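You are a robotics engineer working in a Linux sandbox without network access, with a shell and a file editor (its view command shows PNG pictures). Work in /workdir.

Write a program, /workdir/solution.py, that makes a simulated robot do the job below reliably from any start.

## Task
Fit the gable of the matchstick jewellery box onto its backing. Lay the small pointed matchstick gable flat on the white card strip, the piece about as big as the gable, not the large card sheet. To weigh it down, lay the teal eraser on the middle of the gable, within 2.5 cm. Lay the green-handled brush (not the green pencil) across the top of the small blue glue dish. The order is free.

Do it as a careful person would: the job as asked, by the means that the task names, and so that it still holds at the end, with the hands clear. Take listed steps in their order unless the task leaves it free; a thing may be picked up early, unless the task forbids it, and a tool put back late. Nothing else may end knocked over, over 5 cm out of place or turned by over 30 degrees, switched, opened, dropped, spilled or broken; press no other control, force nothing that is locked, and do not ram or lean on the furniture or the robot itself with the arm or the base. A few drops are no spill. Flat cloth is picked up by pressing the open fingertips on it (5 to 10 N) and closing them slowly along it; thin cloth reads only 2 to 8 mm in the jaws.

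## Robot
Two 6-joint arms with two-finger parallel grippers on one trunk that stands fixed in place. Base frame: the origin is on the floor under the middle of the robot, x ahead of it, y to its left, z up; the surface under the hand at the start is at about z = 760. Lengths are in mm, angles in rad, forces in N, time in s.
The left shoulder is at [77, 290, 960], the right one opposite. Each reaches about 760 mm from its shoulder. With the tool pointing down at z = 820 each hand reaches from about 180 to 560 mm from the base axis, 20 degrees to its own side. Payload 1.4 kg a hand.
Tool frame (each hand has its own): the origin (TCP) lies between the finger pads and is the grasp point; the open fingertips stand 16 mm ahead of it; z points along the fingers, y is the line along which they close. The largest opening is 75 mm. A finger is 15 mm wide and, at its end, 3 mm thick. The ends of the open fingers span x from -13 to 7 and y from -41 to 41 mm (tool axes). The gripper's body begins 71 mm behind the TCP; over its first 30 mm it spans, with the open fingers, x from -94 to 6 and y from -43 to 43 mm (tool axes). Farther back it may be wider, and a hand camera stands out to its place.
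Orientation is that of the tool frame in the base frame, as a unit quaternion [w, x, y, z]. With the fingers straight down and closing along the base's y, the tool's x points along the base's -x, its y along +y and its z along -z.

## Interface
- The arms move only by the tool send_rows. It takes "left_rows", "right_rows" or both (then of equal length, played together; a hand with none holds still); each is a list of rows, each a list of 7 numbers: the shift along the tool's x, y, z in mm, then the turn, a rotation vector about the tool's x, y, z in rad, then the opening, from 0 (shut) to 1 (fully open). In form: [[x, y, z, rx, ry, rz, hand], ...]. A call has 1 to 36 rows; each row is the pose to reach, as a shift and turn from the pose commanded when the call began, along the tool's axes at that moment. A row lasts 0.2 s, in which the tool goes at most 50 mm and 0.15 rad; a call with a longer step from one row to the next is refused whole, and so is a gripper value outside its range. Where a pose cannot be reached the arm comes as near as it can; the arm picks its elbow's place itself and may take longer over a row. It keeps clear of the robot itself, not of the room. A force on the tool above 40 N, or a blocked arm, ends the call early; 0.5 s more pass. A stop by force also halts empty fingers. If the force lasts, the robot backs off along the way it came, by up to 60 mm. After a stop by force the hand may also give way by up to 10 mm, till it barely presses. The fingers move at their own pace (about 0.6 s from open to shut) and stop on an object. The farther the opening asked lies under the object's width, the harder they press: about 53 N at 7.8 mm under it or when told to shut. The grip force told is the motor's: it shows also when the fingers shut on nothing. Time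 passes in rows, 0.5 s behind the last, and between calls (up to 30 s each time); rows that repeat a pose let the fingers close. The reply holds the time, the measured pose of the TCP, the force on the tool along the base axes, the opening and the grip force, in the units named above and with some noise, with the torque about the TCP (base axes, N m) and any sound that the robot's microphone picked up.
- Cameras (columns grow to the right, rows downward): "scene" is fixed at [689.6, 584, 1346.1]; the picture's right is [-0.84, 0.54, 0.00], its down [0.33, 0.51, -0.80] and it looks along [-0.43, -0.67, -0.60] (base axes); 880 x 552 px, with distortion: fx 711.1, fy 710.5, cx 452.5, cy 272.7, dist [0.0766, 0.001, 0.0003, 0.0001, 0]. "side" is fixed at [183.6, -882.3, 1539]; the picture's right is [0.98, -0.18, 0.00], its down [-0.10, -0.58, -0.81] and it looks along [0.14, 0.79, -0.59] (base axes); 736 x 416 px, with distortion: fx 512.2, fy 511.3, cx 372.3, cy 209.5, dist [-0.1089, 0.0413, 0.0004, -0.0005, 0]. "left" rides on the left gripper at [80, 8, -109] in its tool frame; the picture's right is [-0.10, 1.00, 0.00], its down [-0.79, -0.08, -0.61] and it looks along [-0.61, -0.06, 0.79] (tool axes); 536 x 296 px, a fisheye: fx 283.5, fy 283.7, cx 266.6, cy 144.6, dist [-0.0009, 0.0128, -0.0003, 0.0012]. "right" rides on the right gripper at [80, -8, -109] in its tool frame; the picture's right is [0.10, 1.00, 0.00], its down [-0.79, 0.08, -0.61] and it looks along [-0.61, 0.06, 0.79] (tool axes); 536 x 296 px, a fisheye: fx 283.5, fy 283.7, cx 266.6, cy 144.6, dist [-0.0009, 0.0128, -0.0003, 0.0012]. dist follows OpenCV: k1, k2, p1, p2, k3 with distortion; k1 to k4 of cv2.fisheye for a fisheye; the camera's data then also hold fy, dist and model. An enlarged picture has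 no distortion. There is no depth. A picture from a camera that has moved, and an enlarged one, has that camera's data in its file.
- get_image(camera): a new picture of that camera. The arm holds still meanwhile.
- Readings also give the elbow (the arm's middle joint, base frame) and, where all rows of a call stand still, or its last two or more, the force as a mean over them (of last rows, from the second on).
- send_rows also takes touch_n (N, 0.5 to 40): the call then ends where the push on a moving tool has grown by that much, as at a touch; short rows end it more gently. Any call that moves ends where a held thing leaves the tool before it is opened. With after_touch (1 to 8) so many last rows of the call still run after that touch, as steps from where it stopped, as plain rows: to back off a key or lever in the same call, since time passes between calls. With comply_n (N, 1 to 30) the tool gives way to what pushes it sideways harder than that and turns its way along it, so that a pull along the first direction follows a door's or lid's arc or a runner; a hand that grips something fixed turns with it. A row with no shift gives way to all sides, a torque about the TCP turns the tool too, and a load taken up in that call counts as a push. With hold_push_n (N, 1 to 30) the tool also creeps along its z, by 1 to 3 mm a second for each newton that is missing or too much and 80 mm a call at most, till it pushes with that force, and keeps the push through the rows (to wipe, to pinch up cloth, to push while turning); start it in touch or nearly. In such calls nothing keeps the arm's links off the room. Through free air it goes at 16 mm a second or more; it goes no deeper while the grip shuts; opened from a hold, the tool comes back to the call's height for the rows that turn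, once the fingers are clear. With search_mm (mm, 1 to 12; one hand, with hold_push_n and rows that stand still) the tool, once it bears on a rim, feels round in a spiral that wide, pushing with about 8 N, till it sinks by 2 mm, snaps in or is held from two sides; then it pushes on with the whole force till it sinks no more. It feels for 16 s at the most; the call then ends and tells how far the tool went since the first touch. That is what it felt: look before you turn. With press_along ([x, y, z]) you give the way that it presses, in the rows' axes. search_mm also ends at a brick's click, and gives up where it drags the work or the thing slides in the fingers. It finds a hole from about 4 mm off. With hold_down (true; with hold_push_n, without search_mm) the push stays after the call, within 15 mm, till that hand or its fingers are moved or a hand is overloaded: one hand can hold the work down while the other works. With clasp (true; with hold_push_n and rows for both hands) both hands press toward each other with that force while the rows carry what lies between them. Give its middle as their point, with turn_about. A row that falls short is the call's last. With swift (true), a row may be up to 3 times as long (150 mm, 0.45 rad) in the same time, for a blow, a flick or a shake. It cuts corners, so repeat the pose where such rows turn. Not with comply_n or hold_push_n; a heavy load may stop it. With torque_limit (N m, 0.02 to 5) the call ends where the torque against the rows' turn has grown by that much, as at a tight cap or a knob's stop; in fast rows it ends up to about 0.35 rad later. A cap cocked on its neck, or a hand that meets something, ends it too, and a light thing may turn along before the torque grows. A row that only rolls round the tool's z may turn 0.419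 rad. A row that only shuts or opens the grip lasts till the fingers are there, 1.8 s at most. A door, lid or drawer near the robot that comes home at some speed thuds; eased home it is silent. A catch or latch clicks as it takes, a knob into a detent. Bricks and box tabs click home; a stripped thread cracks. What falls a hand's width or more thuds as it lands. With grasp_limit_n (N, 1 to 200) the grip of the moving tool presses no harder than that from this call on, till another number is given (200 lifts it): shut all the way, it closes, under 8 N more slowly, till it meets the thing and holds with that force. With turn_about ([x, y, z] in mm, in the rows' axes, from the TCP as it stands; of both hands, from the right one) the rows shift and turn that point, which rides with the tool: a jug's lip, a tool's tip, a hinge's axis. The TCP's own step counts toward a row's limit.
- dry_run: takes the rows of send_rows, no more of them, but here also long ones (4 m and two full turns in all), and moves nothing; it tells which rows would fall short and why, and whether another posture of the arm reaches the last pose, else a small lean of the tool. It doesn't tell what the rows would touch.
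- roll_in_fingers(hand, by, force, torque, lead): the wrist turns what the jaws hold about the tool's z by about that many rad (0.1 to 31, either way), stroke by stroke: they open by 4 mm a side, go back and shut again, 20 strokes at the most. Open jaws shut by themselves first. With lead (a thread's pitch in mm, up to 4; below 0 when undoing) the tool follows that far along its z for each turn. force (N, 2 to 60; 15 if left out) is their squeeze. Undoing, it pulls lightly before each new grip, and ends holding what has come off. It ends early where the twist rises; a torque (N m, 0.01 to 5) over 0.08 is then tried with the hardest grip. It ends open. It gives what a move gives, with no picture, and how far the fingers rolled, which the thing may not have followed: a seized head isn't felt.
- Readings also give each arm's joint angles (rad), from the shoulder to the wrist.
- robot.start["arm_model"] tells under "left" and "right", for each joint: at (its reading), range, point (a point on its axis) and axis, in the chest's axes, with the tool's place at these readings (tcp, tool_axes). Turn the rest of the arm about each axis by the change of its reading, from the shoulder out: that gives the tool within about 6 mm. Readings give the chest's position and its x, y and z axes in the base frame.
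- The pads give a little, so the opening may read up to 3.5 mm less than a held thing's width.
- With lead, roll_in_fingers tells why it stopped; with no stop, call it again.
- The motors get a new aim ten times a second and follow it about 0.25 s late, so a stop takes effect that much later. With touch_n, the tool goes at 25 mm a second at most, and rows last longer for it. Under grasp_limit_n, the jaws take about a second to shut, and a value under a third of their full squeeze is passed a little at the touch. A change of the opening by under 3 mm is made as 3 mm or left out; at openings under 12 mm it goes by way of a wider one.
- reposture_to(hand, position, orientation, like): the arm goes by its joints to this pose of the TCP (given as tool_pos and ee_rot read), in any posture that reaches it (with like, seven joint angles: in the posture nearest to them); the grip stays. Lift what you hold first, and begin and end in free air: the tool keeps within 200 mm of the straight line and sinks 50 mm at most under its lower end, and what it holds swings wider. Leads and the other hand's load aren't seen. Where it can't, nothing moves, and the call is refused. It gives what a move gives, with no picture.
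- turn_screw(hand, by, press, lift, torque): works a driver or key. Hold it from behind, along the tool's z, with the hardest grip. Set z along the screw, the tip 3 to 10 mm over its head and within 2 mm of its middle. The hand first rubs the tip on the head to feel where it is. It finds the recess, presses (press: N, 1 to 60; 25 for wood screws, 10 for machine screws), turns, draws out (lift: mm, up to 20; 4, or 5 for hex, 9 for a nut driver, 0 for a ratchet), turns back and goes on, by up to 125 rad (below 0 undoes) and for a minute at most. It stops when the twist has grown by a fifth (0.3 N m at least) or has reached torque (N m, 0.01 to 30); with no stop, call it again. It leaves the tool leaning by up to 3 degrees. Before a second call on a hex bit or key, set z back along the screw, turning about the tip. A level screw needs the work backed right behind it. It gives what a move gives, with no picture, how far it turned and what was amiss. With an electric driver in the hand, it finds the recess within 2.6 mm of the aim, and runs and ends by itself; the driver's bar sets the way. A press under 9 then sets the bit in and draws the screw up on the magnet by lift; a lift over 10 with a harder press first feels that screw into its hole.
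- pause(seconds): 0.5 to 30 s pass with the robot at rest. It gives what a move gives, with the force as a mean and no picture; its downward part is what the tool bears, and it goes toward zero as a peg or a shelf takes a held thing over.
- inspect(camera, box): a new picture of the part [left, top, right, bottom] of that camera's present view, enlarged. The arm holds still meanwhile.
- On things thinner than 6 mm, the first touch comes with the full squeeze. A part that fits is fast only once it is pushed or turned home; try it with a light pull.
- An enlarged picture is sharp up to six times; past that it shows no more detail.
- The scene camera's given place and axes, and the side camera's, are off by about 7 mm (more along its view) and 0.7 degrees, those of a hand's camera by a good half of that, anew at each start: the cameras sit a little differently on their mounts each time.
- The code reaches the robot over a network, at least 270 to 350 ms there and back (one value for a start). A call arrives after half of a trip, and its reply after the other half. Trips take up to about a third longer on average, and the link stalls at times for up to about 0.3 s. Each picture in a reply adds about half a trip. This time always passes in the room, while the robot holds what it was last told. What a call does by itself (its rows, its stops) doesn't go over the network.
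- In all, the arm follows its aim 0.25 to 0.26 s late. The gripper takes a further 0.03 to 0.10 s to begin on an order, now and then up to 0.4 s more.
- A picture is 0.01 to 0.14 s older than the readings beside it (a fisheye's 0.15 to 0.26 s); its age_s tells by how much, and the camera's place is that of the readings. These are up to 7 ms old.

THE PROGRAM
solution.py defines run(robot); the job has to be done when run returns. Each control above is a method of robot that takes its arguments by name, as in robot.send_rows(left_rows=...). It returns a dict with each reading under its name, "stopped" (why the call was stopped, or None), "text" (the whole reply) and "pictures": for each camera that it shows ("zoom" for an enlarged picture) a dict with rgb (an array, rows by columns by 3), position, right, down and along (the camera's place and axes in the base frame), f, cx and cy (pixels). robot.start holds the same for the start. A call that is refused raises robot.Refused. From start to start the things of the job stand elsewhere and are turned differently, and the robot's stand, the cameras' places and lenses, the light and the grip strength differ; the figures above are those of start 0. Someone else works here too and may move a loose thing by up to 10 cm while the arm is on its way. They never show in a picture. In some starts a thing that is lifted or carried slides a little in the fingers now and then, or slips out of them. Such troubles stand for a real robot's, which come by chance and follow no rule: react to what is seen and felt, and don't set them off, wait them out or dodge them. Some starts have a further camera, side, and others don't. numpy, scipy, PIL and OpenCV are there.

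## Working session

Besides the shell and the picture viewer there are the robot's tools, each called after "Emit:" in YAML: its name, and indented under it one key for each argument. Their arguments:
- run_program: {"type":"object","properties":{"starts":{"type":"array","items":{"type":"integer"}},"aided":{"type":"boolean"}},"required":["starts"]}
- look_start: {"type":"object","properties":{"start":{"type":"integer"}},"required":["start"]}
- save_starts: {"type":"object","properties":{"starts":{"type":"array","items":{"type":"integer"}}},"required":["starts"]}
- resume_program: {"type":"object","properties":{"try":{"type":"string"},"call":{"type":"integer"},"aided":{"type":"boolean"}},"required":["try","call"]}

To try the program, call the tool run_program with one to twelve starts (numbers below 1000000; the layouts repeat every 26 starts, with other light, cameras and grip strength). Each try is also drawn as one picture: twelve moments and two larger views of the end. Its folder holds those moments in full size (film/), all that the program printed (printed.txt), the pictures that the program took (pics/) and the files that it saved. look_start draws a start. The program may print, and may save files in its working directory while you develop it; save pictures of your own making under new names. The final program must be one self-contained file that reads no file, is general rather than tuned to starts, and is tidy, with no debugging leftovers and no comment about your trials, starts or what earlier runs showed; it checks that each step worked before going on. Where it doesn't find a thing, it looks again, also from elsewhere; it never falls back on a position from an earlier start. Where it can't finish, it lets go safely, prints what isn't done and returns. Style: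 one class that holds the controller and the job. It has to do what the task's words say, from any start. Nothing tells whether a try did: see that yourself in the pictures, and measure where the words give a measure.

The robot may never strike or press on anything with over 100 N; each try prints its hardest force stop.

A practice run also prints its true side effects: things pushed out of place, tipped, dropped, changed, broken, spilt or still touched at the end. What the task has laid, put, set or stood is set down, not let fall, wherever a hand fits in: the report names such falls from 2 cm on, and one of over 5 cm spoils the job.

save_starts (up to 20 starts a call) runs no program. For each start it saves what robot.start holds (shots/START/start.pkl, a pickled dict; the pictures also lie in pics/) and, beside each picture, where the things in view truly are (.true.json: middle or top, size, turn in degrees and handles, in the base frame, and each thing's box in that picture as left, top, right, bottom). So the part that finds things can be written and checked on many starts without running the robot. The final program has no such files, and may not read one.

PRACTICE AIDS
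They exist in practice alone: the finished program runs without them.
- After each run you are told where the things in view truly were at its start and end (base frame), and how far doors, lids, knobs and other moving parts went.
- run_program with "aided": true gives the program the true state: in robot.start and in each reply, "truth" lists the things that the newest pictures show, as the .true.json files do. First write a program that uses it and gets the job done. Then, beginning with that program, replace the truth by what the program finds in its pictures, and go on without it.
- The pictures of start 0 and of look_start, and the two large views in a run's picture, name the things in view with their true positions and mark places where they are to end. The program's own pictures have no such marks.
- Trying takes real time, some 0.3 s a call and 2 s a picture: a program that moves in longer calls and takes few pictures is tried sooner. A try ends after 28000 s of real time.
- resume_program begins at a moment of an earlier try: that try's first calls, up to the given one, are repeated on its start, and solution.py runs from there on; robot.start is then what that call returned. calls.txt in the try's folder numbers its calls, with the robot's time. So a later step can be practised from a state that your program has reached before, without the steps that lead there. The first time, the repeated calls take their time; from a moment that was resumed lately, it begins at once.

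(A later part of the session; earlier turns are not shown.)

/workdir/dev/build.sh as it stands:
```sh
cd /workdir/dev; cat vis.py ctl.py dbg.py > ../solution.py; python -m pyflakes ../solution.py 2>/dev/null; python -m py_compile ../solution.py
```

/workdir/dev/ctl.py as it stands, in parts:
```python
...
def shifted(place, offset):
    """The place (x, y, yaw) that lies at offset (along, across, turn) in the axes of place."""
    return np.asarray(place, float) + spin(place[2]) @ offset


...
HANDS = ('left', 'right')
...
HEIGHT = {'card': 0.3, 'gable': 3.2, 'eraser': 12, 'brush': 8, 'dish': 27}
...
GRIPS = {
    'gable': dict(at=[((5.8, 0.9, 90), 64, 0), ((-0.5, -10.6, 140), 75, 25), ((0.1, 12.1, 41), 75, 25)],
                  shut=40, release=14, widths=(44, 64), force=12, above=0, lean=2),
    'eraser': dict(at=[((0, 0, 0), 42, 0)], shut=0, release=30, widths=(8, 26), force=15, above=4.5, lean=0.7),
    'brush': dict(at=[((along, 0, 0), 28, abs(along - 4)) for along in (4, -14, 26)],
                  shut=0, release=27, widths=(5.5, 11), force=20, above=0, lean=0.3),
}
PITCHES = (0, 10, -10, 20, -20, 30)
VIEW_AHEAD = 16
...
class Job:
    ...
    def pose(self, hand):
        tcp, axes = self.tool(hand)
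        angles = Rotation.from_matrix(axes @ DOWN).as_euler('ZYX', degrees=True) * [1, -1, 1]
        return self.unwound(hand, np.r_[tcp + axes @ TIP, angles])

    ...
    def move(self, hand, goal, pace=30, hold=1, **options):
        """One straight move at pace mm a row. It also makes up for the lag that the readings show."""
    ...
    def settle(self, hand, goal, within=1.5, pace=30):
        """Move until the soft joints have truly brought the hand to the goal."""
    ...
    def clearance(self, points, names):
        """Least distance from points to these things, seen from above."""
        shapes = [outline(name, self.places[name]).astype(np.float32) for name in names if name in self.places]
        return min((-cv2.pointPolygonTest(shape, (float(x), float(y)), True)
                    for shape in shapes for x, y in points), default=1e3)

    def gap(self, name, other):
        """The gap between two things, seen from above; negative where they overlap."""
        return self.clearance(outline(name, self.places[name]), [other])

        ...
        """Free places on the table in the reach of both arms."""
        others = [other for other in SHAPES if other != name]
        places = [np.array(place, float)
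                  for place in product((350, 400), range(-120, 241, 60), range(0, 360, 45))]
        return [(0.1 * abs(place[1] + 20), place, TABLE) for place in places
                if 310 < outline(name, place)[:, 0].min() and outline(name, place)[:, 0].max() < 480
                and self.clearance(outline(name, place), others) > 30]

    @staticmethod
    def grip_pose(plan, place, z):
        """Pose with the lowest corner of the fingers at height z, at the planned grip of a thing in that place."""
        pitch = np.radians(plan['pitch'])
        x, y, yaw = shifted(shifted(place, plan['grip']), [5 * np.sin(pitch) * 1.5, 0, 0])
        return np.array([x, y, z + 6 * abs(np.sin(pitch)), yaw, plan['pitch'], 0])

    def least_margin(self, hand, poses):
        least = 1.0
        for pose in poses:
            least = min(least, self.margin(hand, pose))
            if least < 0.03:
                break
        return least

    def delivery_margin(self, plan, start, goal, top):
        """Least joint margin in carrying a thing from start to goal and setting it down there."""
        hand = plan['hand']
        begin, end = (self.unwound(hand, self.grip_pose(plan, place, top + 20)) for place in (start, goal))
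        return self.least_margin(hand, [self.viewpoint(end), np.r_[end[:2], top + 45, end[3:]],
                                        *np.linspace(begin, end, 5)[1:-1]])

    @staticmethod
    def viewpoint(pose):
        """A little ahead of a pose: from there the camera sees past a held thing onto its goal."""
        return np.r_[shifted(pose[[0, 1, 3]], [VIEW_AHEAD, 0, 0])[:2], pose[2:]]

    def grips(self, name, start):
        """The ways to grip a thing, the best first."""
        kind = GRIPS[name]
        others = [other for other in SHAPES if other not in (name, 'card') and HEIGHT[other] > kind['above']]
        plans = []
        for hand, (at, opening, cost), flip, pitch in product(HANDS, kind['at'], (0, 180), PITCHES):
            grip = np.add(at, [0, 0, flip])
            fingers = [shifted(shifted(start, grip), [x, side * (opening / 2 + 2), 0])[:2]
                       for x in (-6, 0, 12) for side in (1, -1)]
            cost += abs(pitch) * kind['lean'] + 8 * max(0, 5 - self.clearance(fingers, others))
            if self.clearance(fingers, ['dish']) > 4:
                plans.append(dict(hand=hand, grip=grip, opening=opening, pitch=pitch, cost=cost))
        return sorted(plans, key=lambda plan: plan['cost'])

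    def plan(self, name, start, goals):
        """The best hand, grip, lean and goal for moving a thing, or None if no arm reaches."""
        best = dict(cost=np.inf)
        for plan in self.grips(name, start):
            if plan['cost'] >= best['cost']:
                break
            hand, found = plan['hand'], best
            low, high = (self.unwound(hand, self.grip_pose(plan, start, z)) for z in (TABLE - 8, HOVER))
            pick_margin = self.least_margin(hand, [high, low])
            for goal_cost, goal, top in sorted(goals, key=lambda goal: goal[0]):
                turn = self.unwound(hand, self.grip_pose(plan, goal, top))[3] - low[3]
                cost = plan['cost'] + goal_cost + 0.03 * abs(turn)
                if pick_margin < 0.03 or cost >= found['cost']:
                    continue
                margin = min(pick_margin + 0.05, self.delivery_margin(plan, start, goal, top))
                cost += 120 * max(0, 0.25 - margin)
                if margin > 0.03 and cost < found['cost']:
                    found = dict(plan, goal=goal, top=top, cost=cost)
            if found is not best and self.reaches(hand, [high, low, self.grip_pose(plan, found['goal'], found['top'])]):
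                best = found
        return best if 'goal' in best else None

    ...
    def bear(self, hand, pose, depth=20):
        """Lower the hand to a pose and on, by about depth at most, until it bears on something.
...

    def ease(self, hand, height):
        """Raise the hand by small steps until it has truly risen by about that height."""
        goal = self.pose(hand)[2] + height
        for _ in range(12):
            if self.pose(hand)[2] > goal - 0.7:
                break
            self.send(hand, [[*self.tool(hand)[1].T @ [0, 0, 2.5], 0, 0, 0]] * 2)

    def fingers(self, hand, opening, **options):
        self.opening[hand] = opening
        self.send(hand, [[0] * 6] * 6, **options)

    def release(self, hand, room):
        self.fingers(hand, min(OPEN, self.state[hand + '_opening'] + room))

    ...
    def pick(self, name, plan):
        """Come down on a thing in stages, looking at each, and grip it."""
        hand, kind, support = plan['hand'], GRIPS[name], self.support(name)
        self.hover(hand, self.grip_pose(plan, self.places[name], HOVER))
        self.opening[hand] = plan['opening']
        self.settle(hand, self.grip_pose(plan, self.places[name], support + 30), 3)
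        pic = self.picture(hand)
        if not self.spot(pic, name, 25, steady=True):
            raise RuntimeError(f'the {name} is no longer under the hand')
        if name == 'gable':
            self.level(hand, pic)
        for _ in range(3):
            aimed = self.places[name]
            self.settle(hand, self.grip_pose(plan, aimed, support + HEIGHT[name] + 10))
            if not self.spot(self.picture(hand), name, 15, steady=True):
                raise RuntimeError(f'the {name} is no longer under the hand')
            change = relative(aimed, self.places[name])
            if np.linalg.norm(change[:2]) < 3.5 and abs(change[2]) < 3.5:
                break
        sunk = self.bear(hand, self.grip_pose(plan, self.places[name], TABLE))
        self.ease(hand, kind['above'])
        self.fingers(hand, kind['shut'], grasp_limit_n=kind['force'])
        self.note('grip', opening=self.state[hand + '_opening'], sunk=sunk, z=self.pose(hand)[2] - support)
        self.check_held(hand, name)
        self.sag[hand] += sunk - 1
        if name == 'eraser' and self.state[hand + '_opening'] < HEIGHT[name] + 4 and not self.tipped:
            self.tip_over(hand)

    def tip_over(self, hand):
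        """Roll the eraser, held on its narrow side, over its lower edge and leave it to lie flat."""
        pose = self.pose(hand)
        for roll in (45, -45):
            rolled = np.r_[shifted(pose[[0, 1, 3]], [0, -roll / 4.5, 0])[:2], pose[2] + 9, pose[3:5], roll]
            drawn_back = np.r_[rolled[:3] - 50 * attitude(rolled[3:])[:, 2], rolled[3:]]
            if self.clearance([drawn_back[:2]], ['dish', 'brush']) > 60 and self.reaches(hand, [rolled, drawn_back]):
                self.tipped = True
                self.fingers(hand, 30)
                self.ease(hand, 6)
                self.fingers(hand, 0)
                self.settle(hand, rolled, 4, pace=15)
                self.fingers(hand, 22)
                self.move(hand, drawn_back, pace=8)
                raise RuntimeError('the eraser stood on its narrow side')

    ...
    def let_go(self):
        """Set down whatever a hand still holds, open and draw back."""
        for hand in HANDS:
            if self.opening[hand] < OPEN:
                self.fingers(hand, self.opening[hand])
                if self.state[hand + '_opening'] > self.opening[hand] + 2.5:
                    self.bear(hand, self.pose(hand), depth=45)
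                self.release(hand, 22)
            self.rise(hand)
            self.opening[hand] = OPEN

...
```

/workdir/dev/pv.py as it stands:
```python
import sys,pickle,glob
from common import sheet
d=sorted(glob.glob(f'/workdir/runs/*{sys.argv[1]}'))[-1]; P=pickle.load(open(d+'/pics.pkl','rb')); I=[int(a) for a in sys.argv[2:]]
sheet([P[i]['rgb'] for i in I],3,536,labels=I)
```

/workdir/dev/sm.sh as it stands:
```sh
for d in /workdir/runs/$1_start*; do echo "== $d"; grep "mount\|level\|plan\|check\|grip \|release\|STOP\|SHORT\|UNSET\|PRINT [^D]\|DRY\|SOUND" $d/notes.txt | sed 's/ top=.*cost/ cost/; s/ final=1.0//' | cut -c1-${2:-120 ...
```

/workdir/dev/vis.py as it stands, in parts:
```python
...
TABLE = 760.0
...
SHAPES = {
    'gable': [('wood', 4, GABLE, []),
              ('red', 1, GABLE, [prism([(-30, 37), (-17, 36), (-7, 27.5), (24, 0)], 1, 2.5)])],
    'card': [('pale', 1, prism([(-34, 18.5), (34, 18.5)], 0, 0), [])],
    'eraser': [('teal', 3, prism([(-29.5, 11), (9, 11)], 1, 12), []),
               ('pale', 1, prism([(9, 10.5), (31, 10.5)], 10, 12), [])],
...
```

Emit:
run_program:
  starts: [25,5]

```text
start 25: the program ran to its end; ended at 476 s after 338 calls; force stops 0; side effects: none; picture: runs/027_start25/film.png
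truly, at the start (base frame, mm): matchstick gable middle [383.0, 20.0, 762.0], turned 171.0 degrees; card strip middle [400.0, 150.0, 760.0], its own corners [[364.0, 164.0, 760.0], [369.0, 127.0, 760.0], [436.0, 135.0, 760.0], [432.0, 172.0, 760.0]], 100% lying open; eraser middle [471.0, 241.0, 766.0], turned -90.0 degrees; glue brush middle [313.0, -88.0, 764.0], turned 149.0 degrees; glue dish middle [558.0, -176.0, 773.0], turned 122.0 degrees; long matchstick panel middle [588.0, 112.0, 763.0], turned -90.0 degrees; match middle [516.0, 351.0, 761.0], turned -66.0 degrees; match middle [530.0, 340.0, 761.0], turned -71.0 degrees; match middle [556.0, 324.0, 761.0], turned -43.0 degrees; match middle [536.0, 368.0, 761.0], turned 113.0 degrees; varnish brush middle [602.0, -294.0, 766.0], turned -4.0 degrees; match middle [536.0, 373.0, 764.0], turned 7.0 degrees; match middle [521.0, 386.0, 761.0], turned -92.0 degrees; paint brush middle [596.0, -343.0, 765.0], turned 7.0 degrees; tweezers middle [632.0, 313.0, 764.0], turned 93.0 degrees; match middle [516.0, 426.0, 761.0], turned -88.0 degrees
truly, at the end (base frame, mm): matchstick gable middle [398.0, 155.0, 762.0], turned -93.0 degrees; card strip middle [396.0, 156.0, 760.0], its own corners [[359.0, 168.0, 760.0], [366.0, 132.0, 760.0], [433.0, 144.0, 760.0], [426.0, 181.0, 760.0]], 100% lying open; eraser middle [404.0, 151.0, 769.0], turned -179.0 degrees; glue brush middle [565.0, -181.0, 790.0], turned -136.0 degrees; glue dish middle [562.0, -179.0, 773.0], turned 126.0 degrees; match middle [516.0, 351.0, 761.0], turned -66.0 degrees; match middle [526.0, 356.0, 764.0], turned 33.0 degrees; match middle [521.0, 386.0, 761.0], turned -92.0 degrees; match middle [530.0, 340.0, 761.0], turned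 -71.0 degrees; match middle [516.0, 426.0, 761.0], turned -88.0 degrees; match middle [536.0, 368.0, 761.0], turned 113.0 degrees; match middle [536.0, 373.0, 764.0], turned 7.0 degrees; match middle [533.0, 401.0, 761.0], turned -79.0 degrees; match middle [536.0, 415.0, 764.0], turned 65.0 degrees; match middle [535.0, 424.0, 764.0], turned 64.0 degrees; match middle [552.0, 387.0, 761.0], turned 91.0 degrees
truly, parts that move: blue matchbox tray slides from 0 (shut) to 40 (open) mm: 0 at the start, 0 to 0 on the way, 0 at the end; tweezer leg turns from 0 (shut) to 4 (open) degrees: -0 at the start, -0 to -0 on the way, -0 at the end
gable: the gable is not in the fingers
eraser: the eraser is not in the fingers

start 5: the program ran to its end; ended at 1065 s after 685 calls; force stops 0; side effects: spilled 14 ml or g; something was spilt; picture: runs/027_start5/film.png
truly, at the start (base frame, mm): matchstick gable middle [247.0, -120.0, 762.0], turned 42.0 degrees; card strip middle [350.0, 50.0, 760.0], its own corners [[314.0, 64.0, 760.0], [318.0, 27.0, 760.0], [386.0, 35.0, 760.0], [382.0, 72.0, 760.0]], 100% lying open; eraser middle [351.0, 211.0, 766.0], turned -90.0 degrees; glue brush middle [348.0, -218.0, 764.0], turned 101.0 degrees; glue dish middle [528.0, -178.0, 773.0], turned -118.0 degrees; long matchstick panel middle [538.0, 12.0, 763.0], turned -90.0 degrees; match middle [466.0, 251.0, 761.0], turned -66.0 degrees; match middle [480.0, 240.0, 761.0], turned -71.0 degrees; match middle [506.0, 224.0, 761.0], turned -43.0 degrees; match middle [476.0, 256.0, 764.0], turned 33.0 degrees; match middle [486.0, 268.0, 761.0], turned 113.0 degrees; match middle [486.0, 273.0, 764.0], turned 7.0 degrees; match middle [471.0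, 286.0, 761.0], turned -92.0 degrees; match middle [524.0, 240.0, 761.0], turned 106.0 degrees; match middle [537.0, 224.0, 761.0], turned -114.0 degrees; match middle [528.0, 247.0, 764.0], turned 84.0 degrees
truly, at the end (base frame, mm): matchstick gable middle [343.0, 80.0, 762.0], turned 90.0 degrees; card strip middle [338.0, 79.0, 760.0], its own corners [[301.0, 90.0, 760.0], [309.0, 54.0, 760.0], [375.0, 68.0, 760.0], [368.0, 104.0, 760.0]], 100% lying open; eraser middle [342.0, 78.0, 769.0], turned -167.0 degrees; glue brush middle [527.0, -194.0, 790.0], turned -61.0 degrees; glue dish middle [523.0, -189.0, 773.0], turned -127.0 degrees; match middle [466.0, 326.0, 761.0], turned -88.0 degrees; match middle [471.0, 286.0, 761.0], turned -92.0 degrees; match middle [485.0, 324.0, 764.0], turned 64.0 degrees; match middle [486.0, 315.0, 764.0], turned 65.0 degrees; match middle [483.0, 301.0, 761.0], turned -79.0 degrees; match middle [466.0, 251.0, 761.0], turned -66.0 degrees; match middle [494.0, 327.0, 761.0], turned 94.0 degrees; match middle [476.0, 256.0, 764.0], turned 33.0 degrees; matchbox middle [495.0, 395.0, 767.0], turned 8.0 degrees; match middle [486.0, 273.0, 764.0], turned 7.0 degrees; blue matchbox tray middle [495.0, 395.0, 764.0], slid to 0.0 (shut 0.0, open 40.0)
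truly, parts that move: blue matchbox tray slides from 0 (shut) to 40 (open) mm: 0 at the start, 0 to 0 on the way, 0 at the end; tweezer leg turns from 0 (shut) to 4 (open) degrees: -0 at the start, -0 to -0 on the way, -0 at the end
brush: the brush is no longer under the hand
brush: the brush is not in the fingers
eraser: the eraser is not in the fingers
gable: the eraser is not in the fingers
gable: the eraser stood on its narrow side
```

```bash
cd /workdir/dev; grep "brush\|dish\|bear\|grip \|STOP\|release\|SOUND" ../runs/027_start5/notes.txt | awk '$1>60 && $1<420' | sed 's/ top=.*final/ final/; s/opening=28.0 //; s/cost=[0-9.]* //' | cut -c1-115 | head -80
```

```text
67 p17 spot brush 25 score=0.73 by=[-4.7 -0.9  0. ]
69 p18 spot brush 15 score=0.74 by=[-1.5  0.2 -1. ]
74 p18 bear before=1.45 now=[ 0.5 -1.2 -1.2 -0. ] force=7.2
76 p18 bear before=-1.25 now=[ 0.1 -0.7 -1.1  0.1] force=6.8
81 p18 grip opening=6.8 sunk=1.14 z=-0.19
90 p19 spot dish 25 score=0.84 by=[ -6.9   7.8 -24. ]
93 p20 spot dish 25 score=0.83 by=[ -1.4   1.5 -24. ]
99 p21 spot dish 15 score=0.8 by=[  1.2  -0.9 -24. ]
106 p21 FAULT brush
110 p21 bear before=2.19 now=[ 1.  -1.  -2.7 -0.2] force=1.6
111 p21 bear before=-2.7 now=[ 1.4 -0.3 -3.3 -0.1] force=4.8
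113 p21 release sunk=3.26 at=[ 1.6 -0.8 -3. ]
123 p22 spot brush 130 score=0.65 by=[-6.8 -1.8 14. ]
123 p22 spot dish 45 score=0.68 by=[ -0.5  -2.5 -24. ]
123 p22 check brush offset=[ -39.   -28.7 -124. ]
123 p22 plan brush right grip=[4. 0. 0.] pitch=0.0 goal=[400. -60.  45.] final=0.0
126 p23 spot brush 130 score=0.64 by=[ 3.6 -2.1  0. ]
135 p24 spot brush 25 score=0.65 by=[-16.    7.2 -18. ]
144 p25 spot brush 15 score=0.62 by=[-5.4 -0.7  3. ]
151 p26 spot brush 15 score=0.59 by=[-9.4 -0.5 -1. ]
156 p27 spot brush 15 score=0.58 by=[-4.7  0.8  0. ]
164 p27 bear before=23.2 now=[ 0.1  2.1 23.6 -0. ] force=10.9
166 p27 bear before=23.6 now=[ 0.6  1.7 23.9  0.1] force=10.0
170 p27 grip opening=3.3 sunk=-23.9 z=-11.8
170 p27 PRINT brush: the brush is not in the fingers
176 p27 bear before=0.0 now=[ 0.   0.  -0.3  0. ] force=4.2
177 p27 bear before=-0.3 now=[ 0.3  0.3 -0.6 -0. ] force=5.1
190 p28 find brush score=0.64 place=[ 491. -112.  112.]
195 p29 spot brush 130 score=0.64 by=[ 8.6  5.2 18. ]
195 p29 spot dish 45 score=0.71 by=[  6.8  -3.1 -24. ]
195 p29 check brush offset=[ -42.2  -83.2 -104. ]
195 p29 plan brush right grip=[  4.   0. 180.] pitch=0.0 goal=[400. -60. 225.] final=0.0
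200 p30 spot brush 130 score=0.66 by=[ 3.2 -4.  -1. ]
208 p31 spot brush 25 score=0.76 by=[11.2 -5.2 -9. ]
213 p32 spot brush 15 score=0.76 by=[ 3.4 -0.2  0. ]
222 p32 bear before=0.6 now=[1.  0.3 0.4 0.3] force=4.9
224 p32 bear before=0.4 now=[0.9 0.4 0.2 0.3] force=6.8
228 p32 grip opening=7.3 sunk=-0.2 z=-17.9
249 p32 bear before=0.9 now=[-0.7 -0.   0.7  0.1] force=5.0
251 p32 bear before=0.7 now=[-0.3 -0.4  0.7 -0. ] force=5.9
252 p32 release sunk=-0.7 at=[-0.5 -0.2  0.9]
257 p32 plan brush right grip=[  4.   0. 180.] pitch=0.0 goal=[ 525.5 -189.   300. ] final=1.0
261 p33 spot brush 130 score=0.78 by=[-6.4  2.1  1. ]
268 p34 spot brush 25 score=0.77 by=[2.8 0.7 0. ]
277 p35 spot brush 15 score=0.77 by=[0. 0. 0.]
282 p35 bear before=2.7 now=[ 0.6  0.4  0.7 -0. ] force=5.2
284 p35 bear before=0.7 now=[ 0.5  0.4  0.6 -0. ] force=6.9
288 p35 grip opening=6.8 sunk=-0.6 z=0.59
300 p36 spot dish 25 score=0.7 by=[  3.4   8.1 -24. ]
302 p37 spot dish 25 score=0.69 by=[  0.8   1.3 -24. ]
308 p38 spot dish 15 score=0.64 by=[  2.5  -4.8 -24. ]
312 p38 bear before=3.11 now=[ 0.3 -0.6 -5.3  0.1] force=1.9
314 p38 bear before=-5.29 now=[ 0.3  0.4 -5.5  0.2] force=6.0
316 p38 release sunk=5.49 at=[ 0.7  0.2 -5.4]
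326 p39 spot brush 130 score=0.66 by=[ 2.5 -3.7  1. ]
326 p39 spot dish 45 score=0.74 by=[  4.3   1.4 -24. ]
326 p39 check brush offset=[ -9.8   2.6 163. ]
354 p44 bear before=5.33 now=[-0.2  0.6 -1.  -0.2] force=3.9
356 p44 bear before=-0.97 now=[-0.4  0.5 -1.3 -0.2] force=5.7
360 p44 grip opening=49.5 sunk=1.27 z=-1.47
395 p47 bear before=3.0 now=[-0.3 -1.5 -4.4 -0.1] force=3.6
396 p47 bear before=-4.4 now=[ 0.3 -0.3 -4.6  0.1] force=5.6
398 p47 release sunk=4.6 at=[ 0.3 -0.2 -0.8]
```

```bash
cd /workdir/dev; python pv.py 027_start5 22 23 24 25 27 29
```

```text
(no output)
```

View /workdir/dev/a.png

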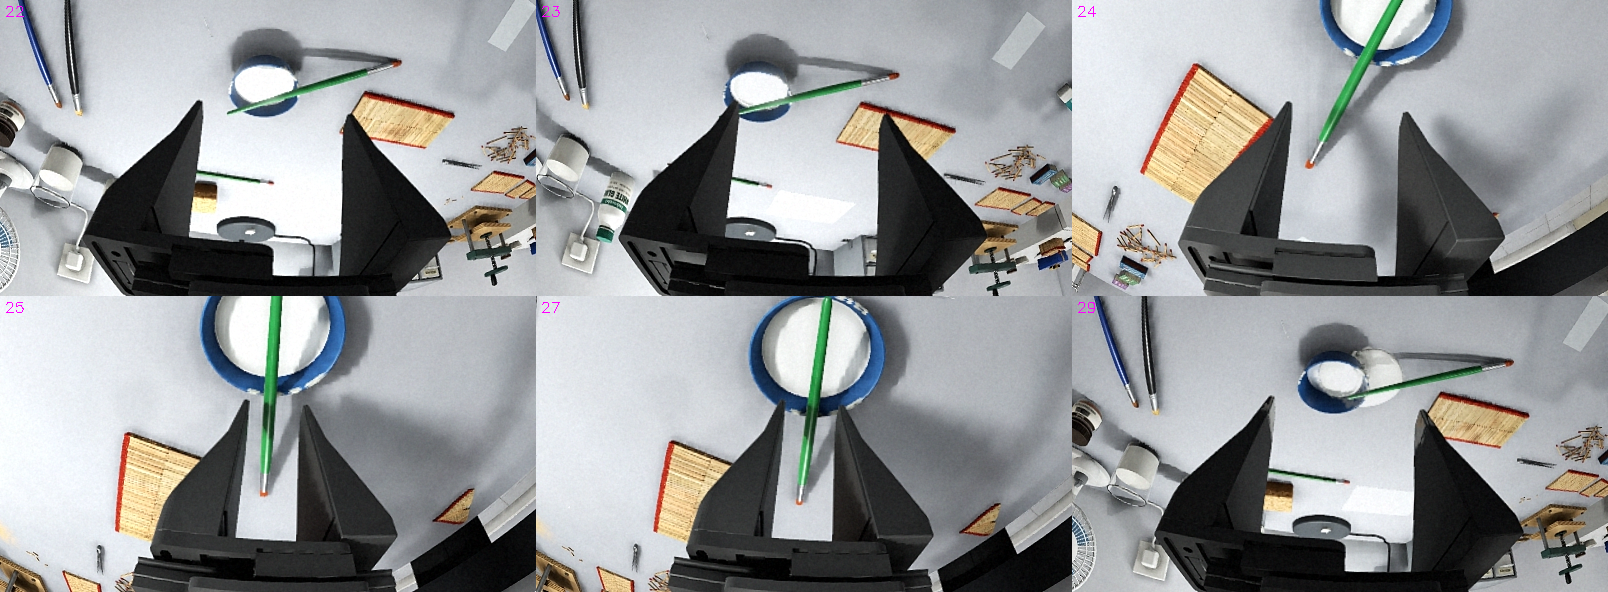

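```bash
cd /workdir/runs; for d in 01[0-7]_start* 02[27]_start*; do [ -f $d/notes.txt ] && awk -v d=$d '/ plan /{n=$4} / grip /{t=$1} /left the tool/{if(t){print d,n,$1-t; t=0}}' $d/notes.txt; done; echo; grep -h "no longer under" 01[0-7]_start*/notes.txt 02[27]_start*/notes.txt | awk '{print $4}' | sort | uniq -c;  grep -h "not in the fingers" 01[0-7]_start*/notes.txt 02[27]_start*/notes.txt | awk '{print $6}' | sort | uniq -c; grep "plan\|check\|FAULT\|PRINT\|spot card 45" 027_start5/notes.txt | awk '$1>400' | sed 's/ top=.*final/ final/; s/opening=[0-9.]* //; s/cost=[0-9.]* //; s/grip=.*pitch/pitch/' | cut -c1-100
```

```text
016_start72 gable 5
016_start72 eraser 6
017_start68 eraser 6
017_start73 gable 7
017_start73 eraser 7
027_start25 gable 6
027_start25 eraser 24
027_start5 eraser 7
027_start5 eraser 5

      8 brush:
      1 eraser:
      2 gable:
      1 the
      1 brush
      6 eraser
     17 gable
408 p48 spot card 45 score=0.88 by=[ 0.8  3.9 -2. ]
408 p48 check gable offset=[-28.3  -4.5 110. ]
408 p48 plan gable left pitch=0.0 goal=[346.4  50.   99. ] final=1.0
470 p56 spot card 45 score=0.81 by=[-2.7  1.9 -1. ]
470 p56 check gable offset=[ 1.5 -2.7 90. ]
470 p56 plan eraser left pitch=0.0 goal=[343.4  54.  188. ] final=1.0
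474 p57 plan eraser left pitch=0.0 goal=[343.4  54.  188. ] final=1.0
517 p60 PRINT eraser: the eraser is not in the fingers
532 p62 check eraser offset=[ 46.5 -16.7 101. ]
532 p62 plan eraser left pitch=0.0 goal=[343.4  51.5 192. ] final=1.0
592 p67 FAULT eraser
605 p68 check eraser offset=[-26.5  -2.6  89. ]
605 p68 plan eraser left pitch=0.0 goal=[342.4  52.5 191. ] final=1.0
677 p74 check eraser offset=[-2.5 -2.  89. ]
683 p75 check brush offset=[ -10.2   -2.  -172. ]
691 p76 spot card 45 score=0.86 by=[-3.  29.2  3. ]
691 p76 check gable offset=[  0.6 -27.6  92. ]
691 p76 plan eraser left pitch=0.0 goal=[400.   0. 225.] final=0.0
735 p79 PRINT gable: the eraser is not in the fingers
746 p80 plan eraser left pitch=0.0 goal=[350. -60. 225.] final=0.0
752 p81 plan eraser left pitch=0.0 goal=[350. -60. 225.] final=0.0
827 p86 PRINT gable: the eraser stood on its narrow side
845 p89 spot card 45 score=0.91 by=[ 2.8 -1.6  0. ]
845 p89 check gable offset=[ -0.1 -23.9  96. ]
845 p89 plan eraser left pitch=0.0 goal=[400.   0. 225.] final=0.0
907 p92 plan gable left pitch=0.0 goal=[338.   81.5 101. ] final=1.0
967 p101 spot card 45 score=0.8 by=[-3.6  4.1  0. ]
967 p101 check gable offset=[ 1.7 -1.9 91. ]
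967 p101 plan eraser left pitch=0.0 goal=[333.6  78.6 196. ] final=1.0
1045 p107 check eraser offset=[ 0.6 -1.7 91. ]
1051 p108 check brush offset=[  -8.5   -6.  -148. ]
1059 p109 spot card 45 score=0.68 by=[1.4 1.2 0. ]
1059 p109 check gable offset=[ 1.7 -1.9 92. ]
1061 p110 check eraser offset=[ 1.4 -4.  92. ]
1065 p110 PRINT Done: the brush on the dish.
1065 p110 PRINT Done: the gable on the card.
1065 p110 PRINT Done: the eraser on the gable.
```

```bash
cd /workdir/dev; cp ctl.py ctl_v3.py; python - <<'E'
c=open('ctl.py').read()
def rep(a,b):
    global c
    assert c.count(a)==1,(c.count(a),a)
    c=c.replace(a,b)
a=c.index("    def ease(self"); b=c.index("    def fingers(self")
c=c[:a]+'''    def lift_to(self, hand, pose):
        """Break contact briskly, since lingering on the card drags it, and come back down to a pose."""
        self.move(hand, pose + [0, 0, 12, 0, 0, 0])
        self.settle(hand, pose, pace=10)

'''+c[b:]
rep("""        sunk = self.bear(hand, self.grip_pose(plan, self.places[name], TABLE))
        self.ease(hand, kind['above'])
""","""        if self.clearance(self.footprint(plan, self.places[name]), ['dish']) < 4:
            raise RuntimeError('the fingers would come down on the dish')
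        sunk = self.bear(hand, self.grip_pose(plan, self.places[name], TABLE))
        if sunk < -14:
            raise RuntimeError(f'the fingers do not get down beside the {name}')
        if kind['above']:
            self.lift_to(hand, self.grip_pose(plan, self.places[name], TABLE - sunk + kind['above']))
""")
rep("                self.ease(hand, 6)\n","                self.lift_to(hand, pose + [0, 0, 7, 0, 0, 0])\n")
a=c.index("    def grips(self"); b=c.index("    def plan(self")
c=c[:a]+'''    @staticmethod
    def footprint(plan, place):
        """Points under the open fingers at the planned grip of a thing in that place."""
        return [shifted(shifted(place, plan['grip']), [x, side * (plan['opening'] / 2 + 2), 0])[:2]
                for x in (-6, 0, 12) for side in (1, -1)]

    def grips(self, name, start):
        """The ways to grip a thing, the best first."""
        kind = GRIPS[name]
        others = [other for other in SHAPES if other not in (name, 'card') and HEIGHT[other] > kind['above']]
        on_dish = name == 'brush' and self.gap('brush', 'dish') < -8
        plans = []
        for hand, (at, opening, cost), flip, pitch in product(
                HANDS, BRUSH_ENDS if on_dish else kind['at'], (0, 180), PITCHES):
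            plan = dict(hand=hand, grip=np.add(at, [0, 0, flip]), opening=opening, pitch=pitch)
            fingers = self.footprint(plan, start)
            room = self.clearance(fingers, ['dish'])
            cost += abs(pitch) * kind['lean'] + 8 * max(0, 5 - self.clearance(fingers, others)) + max(0, 30 - room)
            if room > 7:
                plans.append(dict(plan, cost=cost))
        return sorted(plans, key=lambda plan: plan['cost'])

'''+c[b:]
rep("PITCHES = (","BRUSH_ENDS = [((along, 0, 0), 28, abs(along) / 2) for along in (44, 62, -40, -56)]  # to take it off the dish\nPITCHES = (")
rep("""                    self.bear(hand, self.pose(hand), depth=45)
                self.release(hand, 22)
""","""                    self.bear(hand, self.pose(hand), depth=45)
                    self.release(hand, 22)
""")
rep("shut=0, release=27, widths=(5.5, 11)","shut=0, release=27, widths=(5, 11)")
open('ctl.py','w').write(c)
E
sh build.sh; grep -n "ease(" ctl.py | grep -v release
```

```text
(no output)
```

Emit:
run_program:
  starts: [5,7]

```text
start 5: the program ran to its end; ended at 750 s after 493 calls; force stops 0; side effects: none; picture: runs/028_start5/film.png
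truly, at the start (base frame, mm): matchstick gable middle [247.0, -120.0, 762.0], turned 42.0 degrees; card strip middle [350.0, 50.0, 760.0], its own corners [[314.0, 64.0, 760.0], [318.0, 27.0, 760.0], [386.0, 35.0, 760.0], [382.0, 72.0, 760.0]], 100% lying open; eraser middle [351.0, 211.0, 766.0], turned -90.0 degrees; glue brush middle [348.0, -218.0, 764.0], turned 101.0 degrees; glue dish middle [528.0, -178.0, 773.0], turned -118.0 degrees; long matchstick panel middle [538.0, 12.0, 763.0], turned -90.0 degrees; match middle [466.0, 251.0, 761.0], turned -66.0 degrees; match middle [480.0, 240.0, 761.0], turned -71.0 degrees; match middle [506.0, 224.0, 761.0], turned -43.0 degrees; match middle [476.0, 256.0, 764.0], turned 33.0 degrees; match middle [486.0, 268.0, 761.0], turned 113.0 degrees; match middle [486.0, 273.0, 764.0], turned 7.0 degrees; match middle [471.0, 286.0, 761.0], turned -92.0 degrees; match middle [524.0, 240.0, 761.0], turned 106.0 degrees; match middle [537.0, 224.0, 761.0], turned -114.0 degrees; match middle [528.0, 247.0, 764.0], turned 84.0 degrees
truly, at the end (base frame, mm): matchstick gable middle [341.0, 76.0, 762.0], turned 87.0 degrees; card strip middle [343.0, 74.0, 760.0], its own corners [[307.0, 88.0, 760.0], [311.0, 51.0, 760.0], [379.0, 59.0, 760.0], [374.0, 96.0, 760.0]], 100% lying open; eraser middle [339.0, 73.0, 769.0], turned -170.0 degrees; glue brush middle [533.0, -180.0, 790.0], turned -136.0 degrees; glue dish middle [529.0, -179.0, 773.0], turned -119.0 degrees; match middle [466.0, 326.0, 761.0], turned -88.0 degrees; match middle [471.0, 286.0, 761.0], turned -92.0 degrees; match middle [485.0, 324.0, 764.0], turned 64.0 degrees; match middle [486.0, 315.0, 764.0], turned 65.0 degrees; match middle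 [483.0, 301.0, 761.0], turned -79.0 degrees; match middle [466.0, 251.0, 761.0], turned -66.0 degrees; match middle [476.0, 256.0, 764.0], turned 33.0 degrees; match middle [494.0, 327.0, 761.0], turned 94.0 degrees; match middle [486.0, 273.0, 764.0], turned 7.0 degrees; matchbox middle [495.0, 395.0, 767.0], turned 8.0 degrees; match middle [486.0, 268.0, 761.0], turned 113.0 degrees
truly, parts that move: blue matchbox tray slides from 0 (shut) to 40 (open) mm: 0 at the start, 0 to 0 on the way, 0 at the end; tweezer leg turns from 0 (shut) to 4 (open) degrees: -0 at the start, -0 to -0 on the way, -0 at the end

start 7: the program ran to its end; ended at 583 s after 393 calls; force stops 0; side effects: none; picture: runs/028_start7/film.png
truly, at the start (base frame, mm): matchstick gable middle [304.0, -57.0, 762.0], turned 94.0 degrees; card strip middle [400.0, 100.0, 760.0], its own corners [[364.0, 114.0, 760.0], [368.0, 78.0, 760.0], [436.0, 86.0, 760.0], [432.0, 122.0, 760.0]], 100% lying open; eraser middle [455.0, 64.0, 766.0], turned -90.0 degrees; glue brush middle [436.0, -41.0, 764.0], turned -9.0 degrees; glue dish middle [517.0, -130.0, 773.0], turned -135.0 degrees; match middle [516.0, 301.0, 761.0], turned -66.0 degrees; match middle [530.0, 290.0, 761.0], turned -71.0 degrees; match middle [526.0, 306.0, 764.0], turned 33.0 degrees; match middle [556.0, 274.0, 761.0], turned -43.0 degrees; long matchstick panel middle [588.0, 62.0, 763.0], turned -90.0 degrees; match middle [536.0, 319.0, 761.0], turned 113.0 degrees; match middle [536.0, 323.0, 764.0], turned 7.0 degrees; match middle [521.0, 336.0, 761.0], turned -92.0 degrees; match middle [587.0, 274.0, 761.0], turned -114.0 degrees; match middle [533.0, 351.0, 761.0], turned -79.0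 degrees; match middle [563.0, 336.0, 764.0], turned 23.0 degrees
truly, at the end (base frame, mm): matchstick gable middle [399.0, 108.0, 762.0], turned 87.0 degrees; card strip middle [397.0, 99.0, 760.0], its own corners [[361.0, 113.0, 760.0], [366.0, 76.0, 760.0], [433.0, 85.0, 760.0], [428.0, 122.0, 760.0]], 100% lying open; eraser middle [392.0, 107.0, 769.0], turned 10.0 degrees; glue brush middle [517.0, -130.0, 790.0], turned -102.0 degrees; glue dish middle [517.0, -130.0, 773.0], turned -135.0 degrees; match middle [516.0, 376.0, 761.0], turned -88.0 degrees; match middle [516.0, 301.0, 761.0], turned -66.0 degrees; match middle [521.0, 336.0, 761.0], turned -92.0 degrees; match middle [526.0, 306.0, 764.0], turned 33.0 degrees; match middle [533.0, 351.0, 761.0], turned -79.0 degrees; match middle [536.0, 323.0, 764.0], turned 7.0 degrees; match middle [530.0, 290.0, 761.0], turned -71.0 degrees; match middle [536.0, 365.0, 764.0], turned 65.0 degrees; match middle [535.0, 374.0, 764.0], turned 65.0 degrees; match middle [536.0, 319.0, 761.0], turned 113.0 degrees; match middle [544.0, 377.0, 761.0], turned 94.0 degrees
truly, parts that move: tweezer leg turns from 0 (shut) to 4 (open) degrees: -0 at the start, -0 to -0 on the way, -0 at the end
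eraser: the eraser is not in the fingers
```

```bash
cd /workdir/runs; for s in 5 7; do echo == $s; grep "plan\|check\|FAULT\|PRINT [^D]\|spot card 45\|grip \|release\|UNSET" 028_start$s/notes.txt | sed 's/ top=.*final/ final/; s/cost=[0-9.]* //; s/ opening=[0-9.]* pitch/ pitch/; s/  */ /g' | cut -c1-100; done
```

```text
== 5
16 p8 plan brush right grip=[4. 0. 0.] pitch=0.0 goal=[ 539. -192. 120.] final=1.0
26 p11 plan brush right grip=[4. 0. 0.] pitch=-10.0 goal=[ 539. -192. 120.] final=1.0
58 p14 grip opening=6.8 sunk=1.09 z=-0.04
92 p17 FAULT brush
99 p17 release sunk=3.34 at=[ 0.8 -1.5 -3.1]
110 p18 check brush offset=[ -39.4 -31.9 -124. ]
110 p18 plan brush right grip=[ 44. 0. 180.] pitch=0.0 goal=[400. -60. 225.] final=0.0
144 p22 grip opening=7.0 sunk=-0.72 z=-17.28
167 p22 release sunk=-0.92 at=[-2. -1. 1.1]
172 p22 plan brush right grip=[ 4. 0. 180.] pitch=20.0 goal=[ 531.5 -184. 225. ] final=1.0
199 p25 grip opening=6.6 sunk=3.56 z=-1.77
223 p27 release sunk=2.0 at=[ 0.7 0.3 -1.9]
230 p28 check brush offset=[-3.3 2.4 39. ]
234 p28 plan gable left grip=[ 5.8 0.9 270. ] pitch=0.0 goal=[370.3 25.5 97. ] final=1.0
258 p32 UNSETTLED miss=[0.9 2. 1.8 0.2 0.6 0.3]
269 p33 grip opening=49.5 sunk=1.36 z=-1.36
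302 p36 FAULT gable
309 p36 release sunk=5.1 at=[ 1.3 -1. -0.8]
319 p37 spot card 45 score=0.88 by=[-0.9 3.2 -1. ]
319 p37 check gable offset=[-26.8 -3.8 108. ]
319 p37 plan gable left grip=[ 5.8 0.9 270. ] pitch=0.0 goal=[346.4 50. 100. ] final=1.0
349 p42 grip opening=49.7 sunk=0.26 z=-0.76
372 p44 release sunk=1.4 at=[ 0.1 -0.3 -0.8]
380 p45 spot card 45 score=0.81 by=[-2.7 3.3 1. ]
380 p45 check gable offset=[ 2.6 -1.8 90. ]
380 p45 plan eraser left grip=[ 0. 0. 180.] pitch=0.0 goal=[345.8 54.5 187. ] final=1.0
383 p46 plan eraser left grip=[ 0. 0. 180.] pitch=0.0 goal=[345.8 54.5 187. ] final=1.0
416 p49 grip opening=21.6 sunk=2.2 z=3.3
444 p51 FAULT eraser
451 p51 release sunk=-0.9 at=[ 0.4 -0.5 5.6]
459 p52 check eraser offset=[-27.4 -3.6 90. ]
459 p52 plan eraser left grip=[ 0. 0. 180.] pitch=0.0 goal=[346.3 53. 186. ] final=1.0
490 p55 grip opening=22.0 sunk=-4.1 z=7.9
516 p57 release sunk=6.4 at=[ 1. -1.1 -1.8]
524 p58 check eraser offset=[-0.6 -0.4 90. ]
531 p59 check brush offset=[-3.6 -0.1 63. ]
539 p60 spot card 45 score=0.88 by=[-5.3 30.9 4. ]
539 p60 check gable offset=[ 3.1 -27.6 90. ]
539 p60 plan eraser left grip=[ 0. 0. 180.] pitch=0.0 goal=[400. 0. 225.] final=0.0
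571 p63 grip opening=21.3 sunk=1.9 z=-1.0
595 p63 release sunk=4.6 at=[ 0.4 -0.5 0.1]
600 p63 plan gable left grip=[ 5.8 0.9 270. ] pitch=0.0 goal=[334.5 83.5 101. ] final=1.0
628 p68 grip opening=49.7 sunk=-0.54 z=0.64
652 p71 release sunk=2.39 at=[ 0.4 -0.3 -0.8]
661 p72 spot card 45 score=0.78 by=[ 1.4 -0.8 -3. ]
661 p72 check gable offset=[-4.1 -0.2 92. ]
661 p72 plan eraser left grip=[ 0. 0. 180.] pitch=0.0 goal=[334. 74. 192.] final=1.0
696 p75 grip opening=21.3 sunk=-0.4 z=4.7
721 p77 release sunk=3.01 at=[-0.3 0. 1.7]
729 p78 check eraser offset=[-0.5 -2.5 91. ]
736 p79 check brush offset=[-3.9 -0.9 87. ]
744 p80 spot card 45 score=0.68 by=[-1. 0.2 0. ]
744 p80 check gable offset=[-3.6 -0.3 93. ]
746 p81 check eraser offset=[ 0.5 -2.6 91. ]
== 7
16 p8 plan brush right grip=[4. 0. 0.] pitch=0.0 goal=[ 521. -138. 270.] final=1.0
48 p13 grip opening=7.0 sunk=0.9 z=-0.81
78 p16 FAULT brush
90 p16 release sunk=11.97 at=[ 1.7 -0.2 -11.8]
100 p17 check brush offset=[44.1 11.4 -2. ]
100 p17 plan brush right grip=[ 44. 0. 180.] pitch=0.0 goal=[400. -60. 270.] final=0.0
134 p20 grip opening=7.1 sunk=1.1 z=-19.0
152 p20 release sunk=0.5 at=[-1.1 -1.1 -0.2]
157 p20 plan brush right grip=[ 4. 0. 180.] pitch=20.0 goal=[ 517. -132.5 255. ] final=1.0
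182 p23 grip opening=7.0 sunk=2.0 z=0.11
208 p25 release sunk=1.66 at=[-0.4 -0.1 -1.4]
217 p26 check brush offset=[ 0.5 -0.1 68. ]
221 p26 plan gable left grip=[ 5.8 0.9 270. ] pitch=0.0 goal=[406.3 87.5 96. ] final=1.0
266 p32 grip opening=49.6 sunk=0.57 z=-0.88
296 p35 FAULT gable
302 p35 release sunk=3.5 at=[ 0.2 -0.4 -0.8]
312 p36 spot card 45 score=0.87 by=[ 3. -0.1 -1. ]
312 p36 check gable offset=[-24.9 4. 111. ]
312 p36 plan gable left grip=[ 5.8 0.9 270. ] pitch=0.0 goal=[401. 97. 90.] final=1.0
342 p41 grip opening=49.8 sunk=1.26 z=-1.16
366 p44 release sunk=0.9 at=[-0.2 0.1 -0.9]
374 p45 spot card 45 score=0.74 by=[ 5.4 -4.6 0. ]
374 p45 check gable offset=[-0.4 3.5 91. ]
374 p45 plan eraser left grip=[0. 0. 0.] pitch=0.0 goal=[401. 103.5 362. ] final=1.0
412 p48 UNSETTLED miss=[0.7 1.5 2. 0.1 0.1 0.1]
415 p48 grip opening=21.4 sunk=-0.4 z=6.19
446 p50 FAULT eraser
452 p50 release sunk=2.6 at=[-0.2 -0.2 2.1]
458 p51 check eraser offset=[ 25.5 3.3 -87. ]
458 p51 plan eraser left grip=[0. 0. 0.] pitch=0.0 goal=[400.5 103.5 360. ] final=1.0
493 p54 grip opening=21.4 sunk=0.1 z=5.5
498 p54 PRINT eraser: the eraser is not in the fingers
510 p56 check eraser offset=[ -0.7 -19. -90. ]
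510 p56 plan eraser left grip=[0. 0. 0.] pitch=0.0 goal=[401.5 106. 365. ] final=1.0
536 p59 grip opening=21.4 sunk=3.3 z=-1.7
555 p61 release sunk=3.3 at=[0.1 0.1 1.4]
562 p62 check eraser offset=[ 3. 5.3 -90. ]
569 p63 check brush offset=[ 0.3 0.6 93. ]
577 p64 spot card 45 score=0.61 by=[-2.5 -1.5 1. ]
577 p64 check gable offset=[ 0.8 6.5 91. ]
579 p65 check eraser offset=[ 1.6 6.4 -92. ]
```

```bash
cd /workdir/dev; python pv.py 028_start5 51 52 55 56 57 58
```

```text
(no output)
```

View /workdir/dev/a.png

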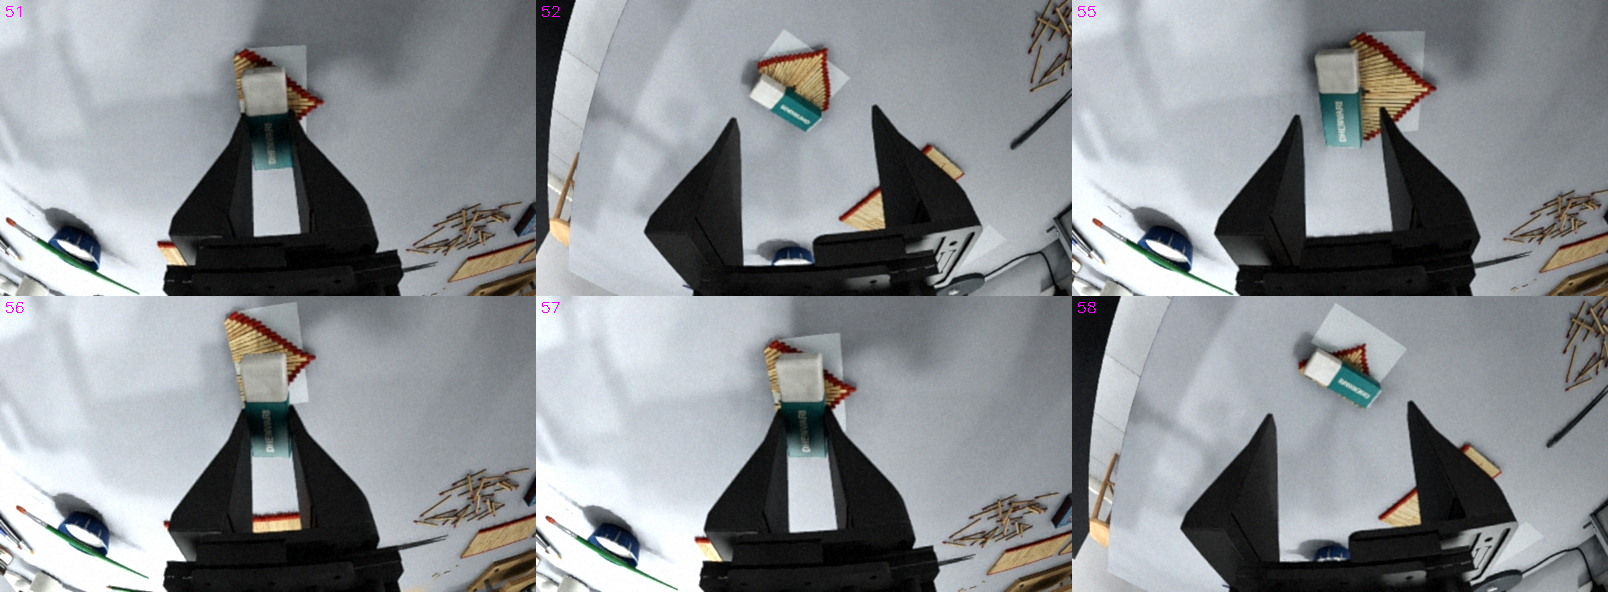

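```bash
cd /workdir/dev; awk '$2>506 && $2<521' ../runs/028_start5/calls.txt | tr '\n' ';'; grep "bear" ../runs/028_start5/notes.txt | awk '$1>440 && $1<520 || $1>710'; awk '$1>505 && $1<520' ../runs/028_start5/moves.txt | cut -c1-100;  grep "held eraser" ../runs/028_start5/notes.txt
```

```text
339 507.5 s send_rows;340 509.1 s send_rows;341 510.9 s send_rows;342 512.5 s send_rows;343 514.3 s send_rows;344 515.5 s send_rows;345 517.9 s send_rows;346 519.5 s send_rows;347 520.8 s send_rows;448 p51 bear before=2.3 now=[ 0.1 -0.2  1.8  0.2] force=4.1
450 p51 bear before=1.8 now=[ 0.3 -0.6  0.9  0.2] force=5.9
478 p55 bear before=4.4 now=[ 2.4 -1.8  4.   0.2] force=6.7
480 p55 bear before=4.0 now=[ 2.3 -1.8  4.1  0.2] force=7.3
509 p57 bear before=2.8 now=[ 1.2 -1.9 -3.6 -0.9] force=3.6
511 p57 bear before=-3.6 now=[ 0.9 -1.8 -5.3 -0.8] force=6.3
512 p57 bear before=-5.3 now=[ 0.9 -1.3 -6.4 -0.7] force=6.6
514 p57 bear before=-6.4 now=[ 1.  -1.2 -6.4 -0.7] force=6.3
718 p77 bear before=3.59 now=[-0.3  0.1 -2.9  0.6] force=5.3
720 p77 bear before=-2.91 now=[-0.4 -0.2 -3.   0.6] force=5.5
508 l z8 miss [ 1.9 -2.3  2.8 -1.   0.3 -0.4] F [ 0.4 -1.5  0.8] q [ 600  712 1632  787 1522  792]
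427 p50 held eraser score=0.64 by=[-0.2 -1.5 -2. ]
435 p51 held eraser score=0.66 by=[-0.4  0.6  0. ]
497 p56 held eraser score=0.51 by=[ 4.4 -1.   2. ]
504 p57 held eraser score=0.57 by=[ 1.2  0.8 -4. ]
703 p76 held eraser score=0.68 by=[ 4.4 -0.9 -1. ]
714 p77 held eraser score=0.69 by=[-0.5  0.1  1. ]
```

```bash
cd /workdir/dev; cat > exp.py <<'E'
import numpy as np
def run(robot):
    def show(tag,r):
        t=robot.get_image(camera='left')
        out=[]
        for th in t['truth']:
            n=th.get('name','')
            if 'gable' in n or n=='eraser': out.append((n[0],th['centre'],th['yaw'],th['tilt']))
            if 'strip' in n: out.append(('C',th['centre']))
        print(tag,np.round(r['left_tool_pos'],1),round(r['left_opening'],1),round(r['left_wrist_force'][2],1),str(out).replace('.0',''))
    o=0
    show('start',robot.start)
    for i in range(4): show('push',robot.send_rows(left_rows=[[0,0,0,0,0,0,o]]*4,hold_push_n=4))
    show('back',robot.send_rows(left_rows=[[0,0,-4,0,0,0,o]]*2))
    show('open',robot.send_rows(left_rows=[[0,0,0,0,0,0,52/75]]*6))
    show('rise',robot.send_rows(left_rows=[[0,0,-25,0,0,0,52/75],[0,0,-50,0,0,0,52/75]]))
E
cp exp.py ../solution.py
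```

```text
(no output)
```

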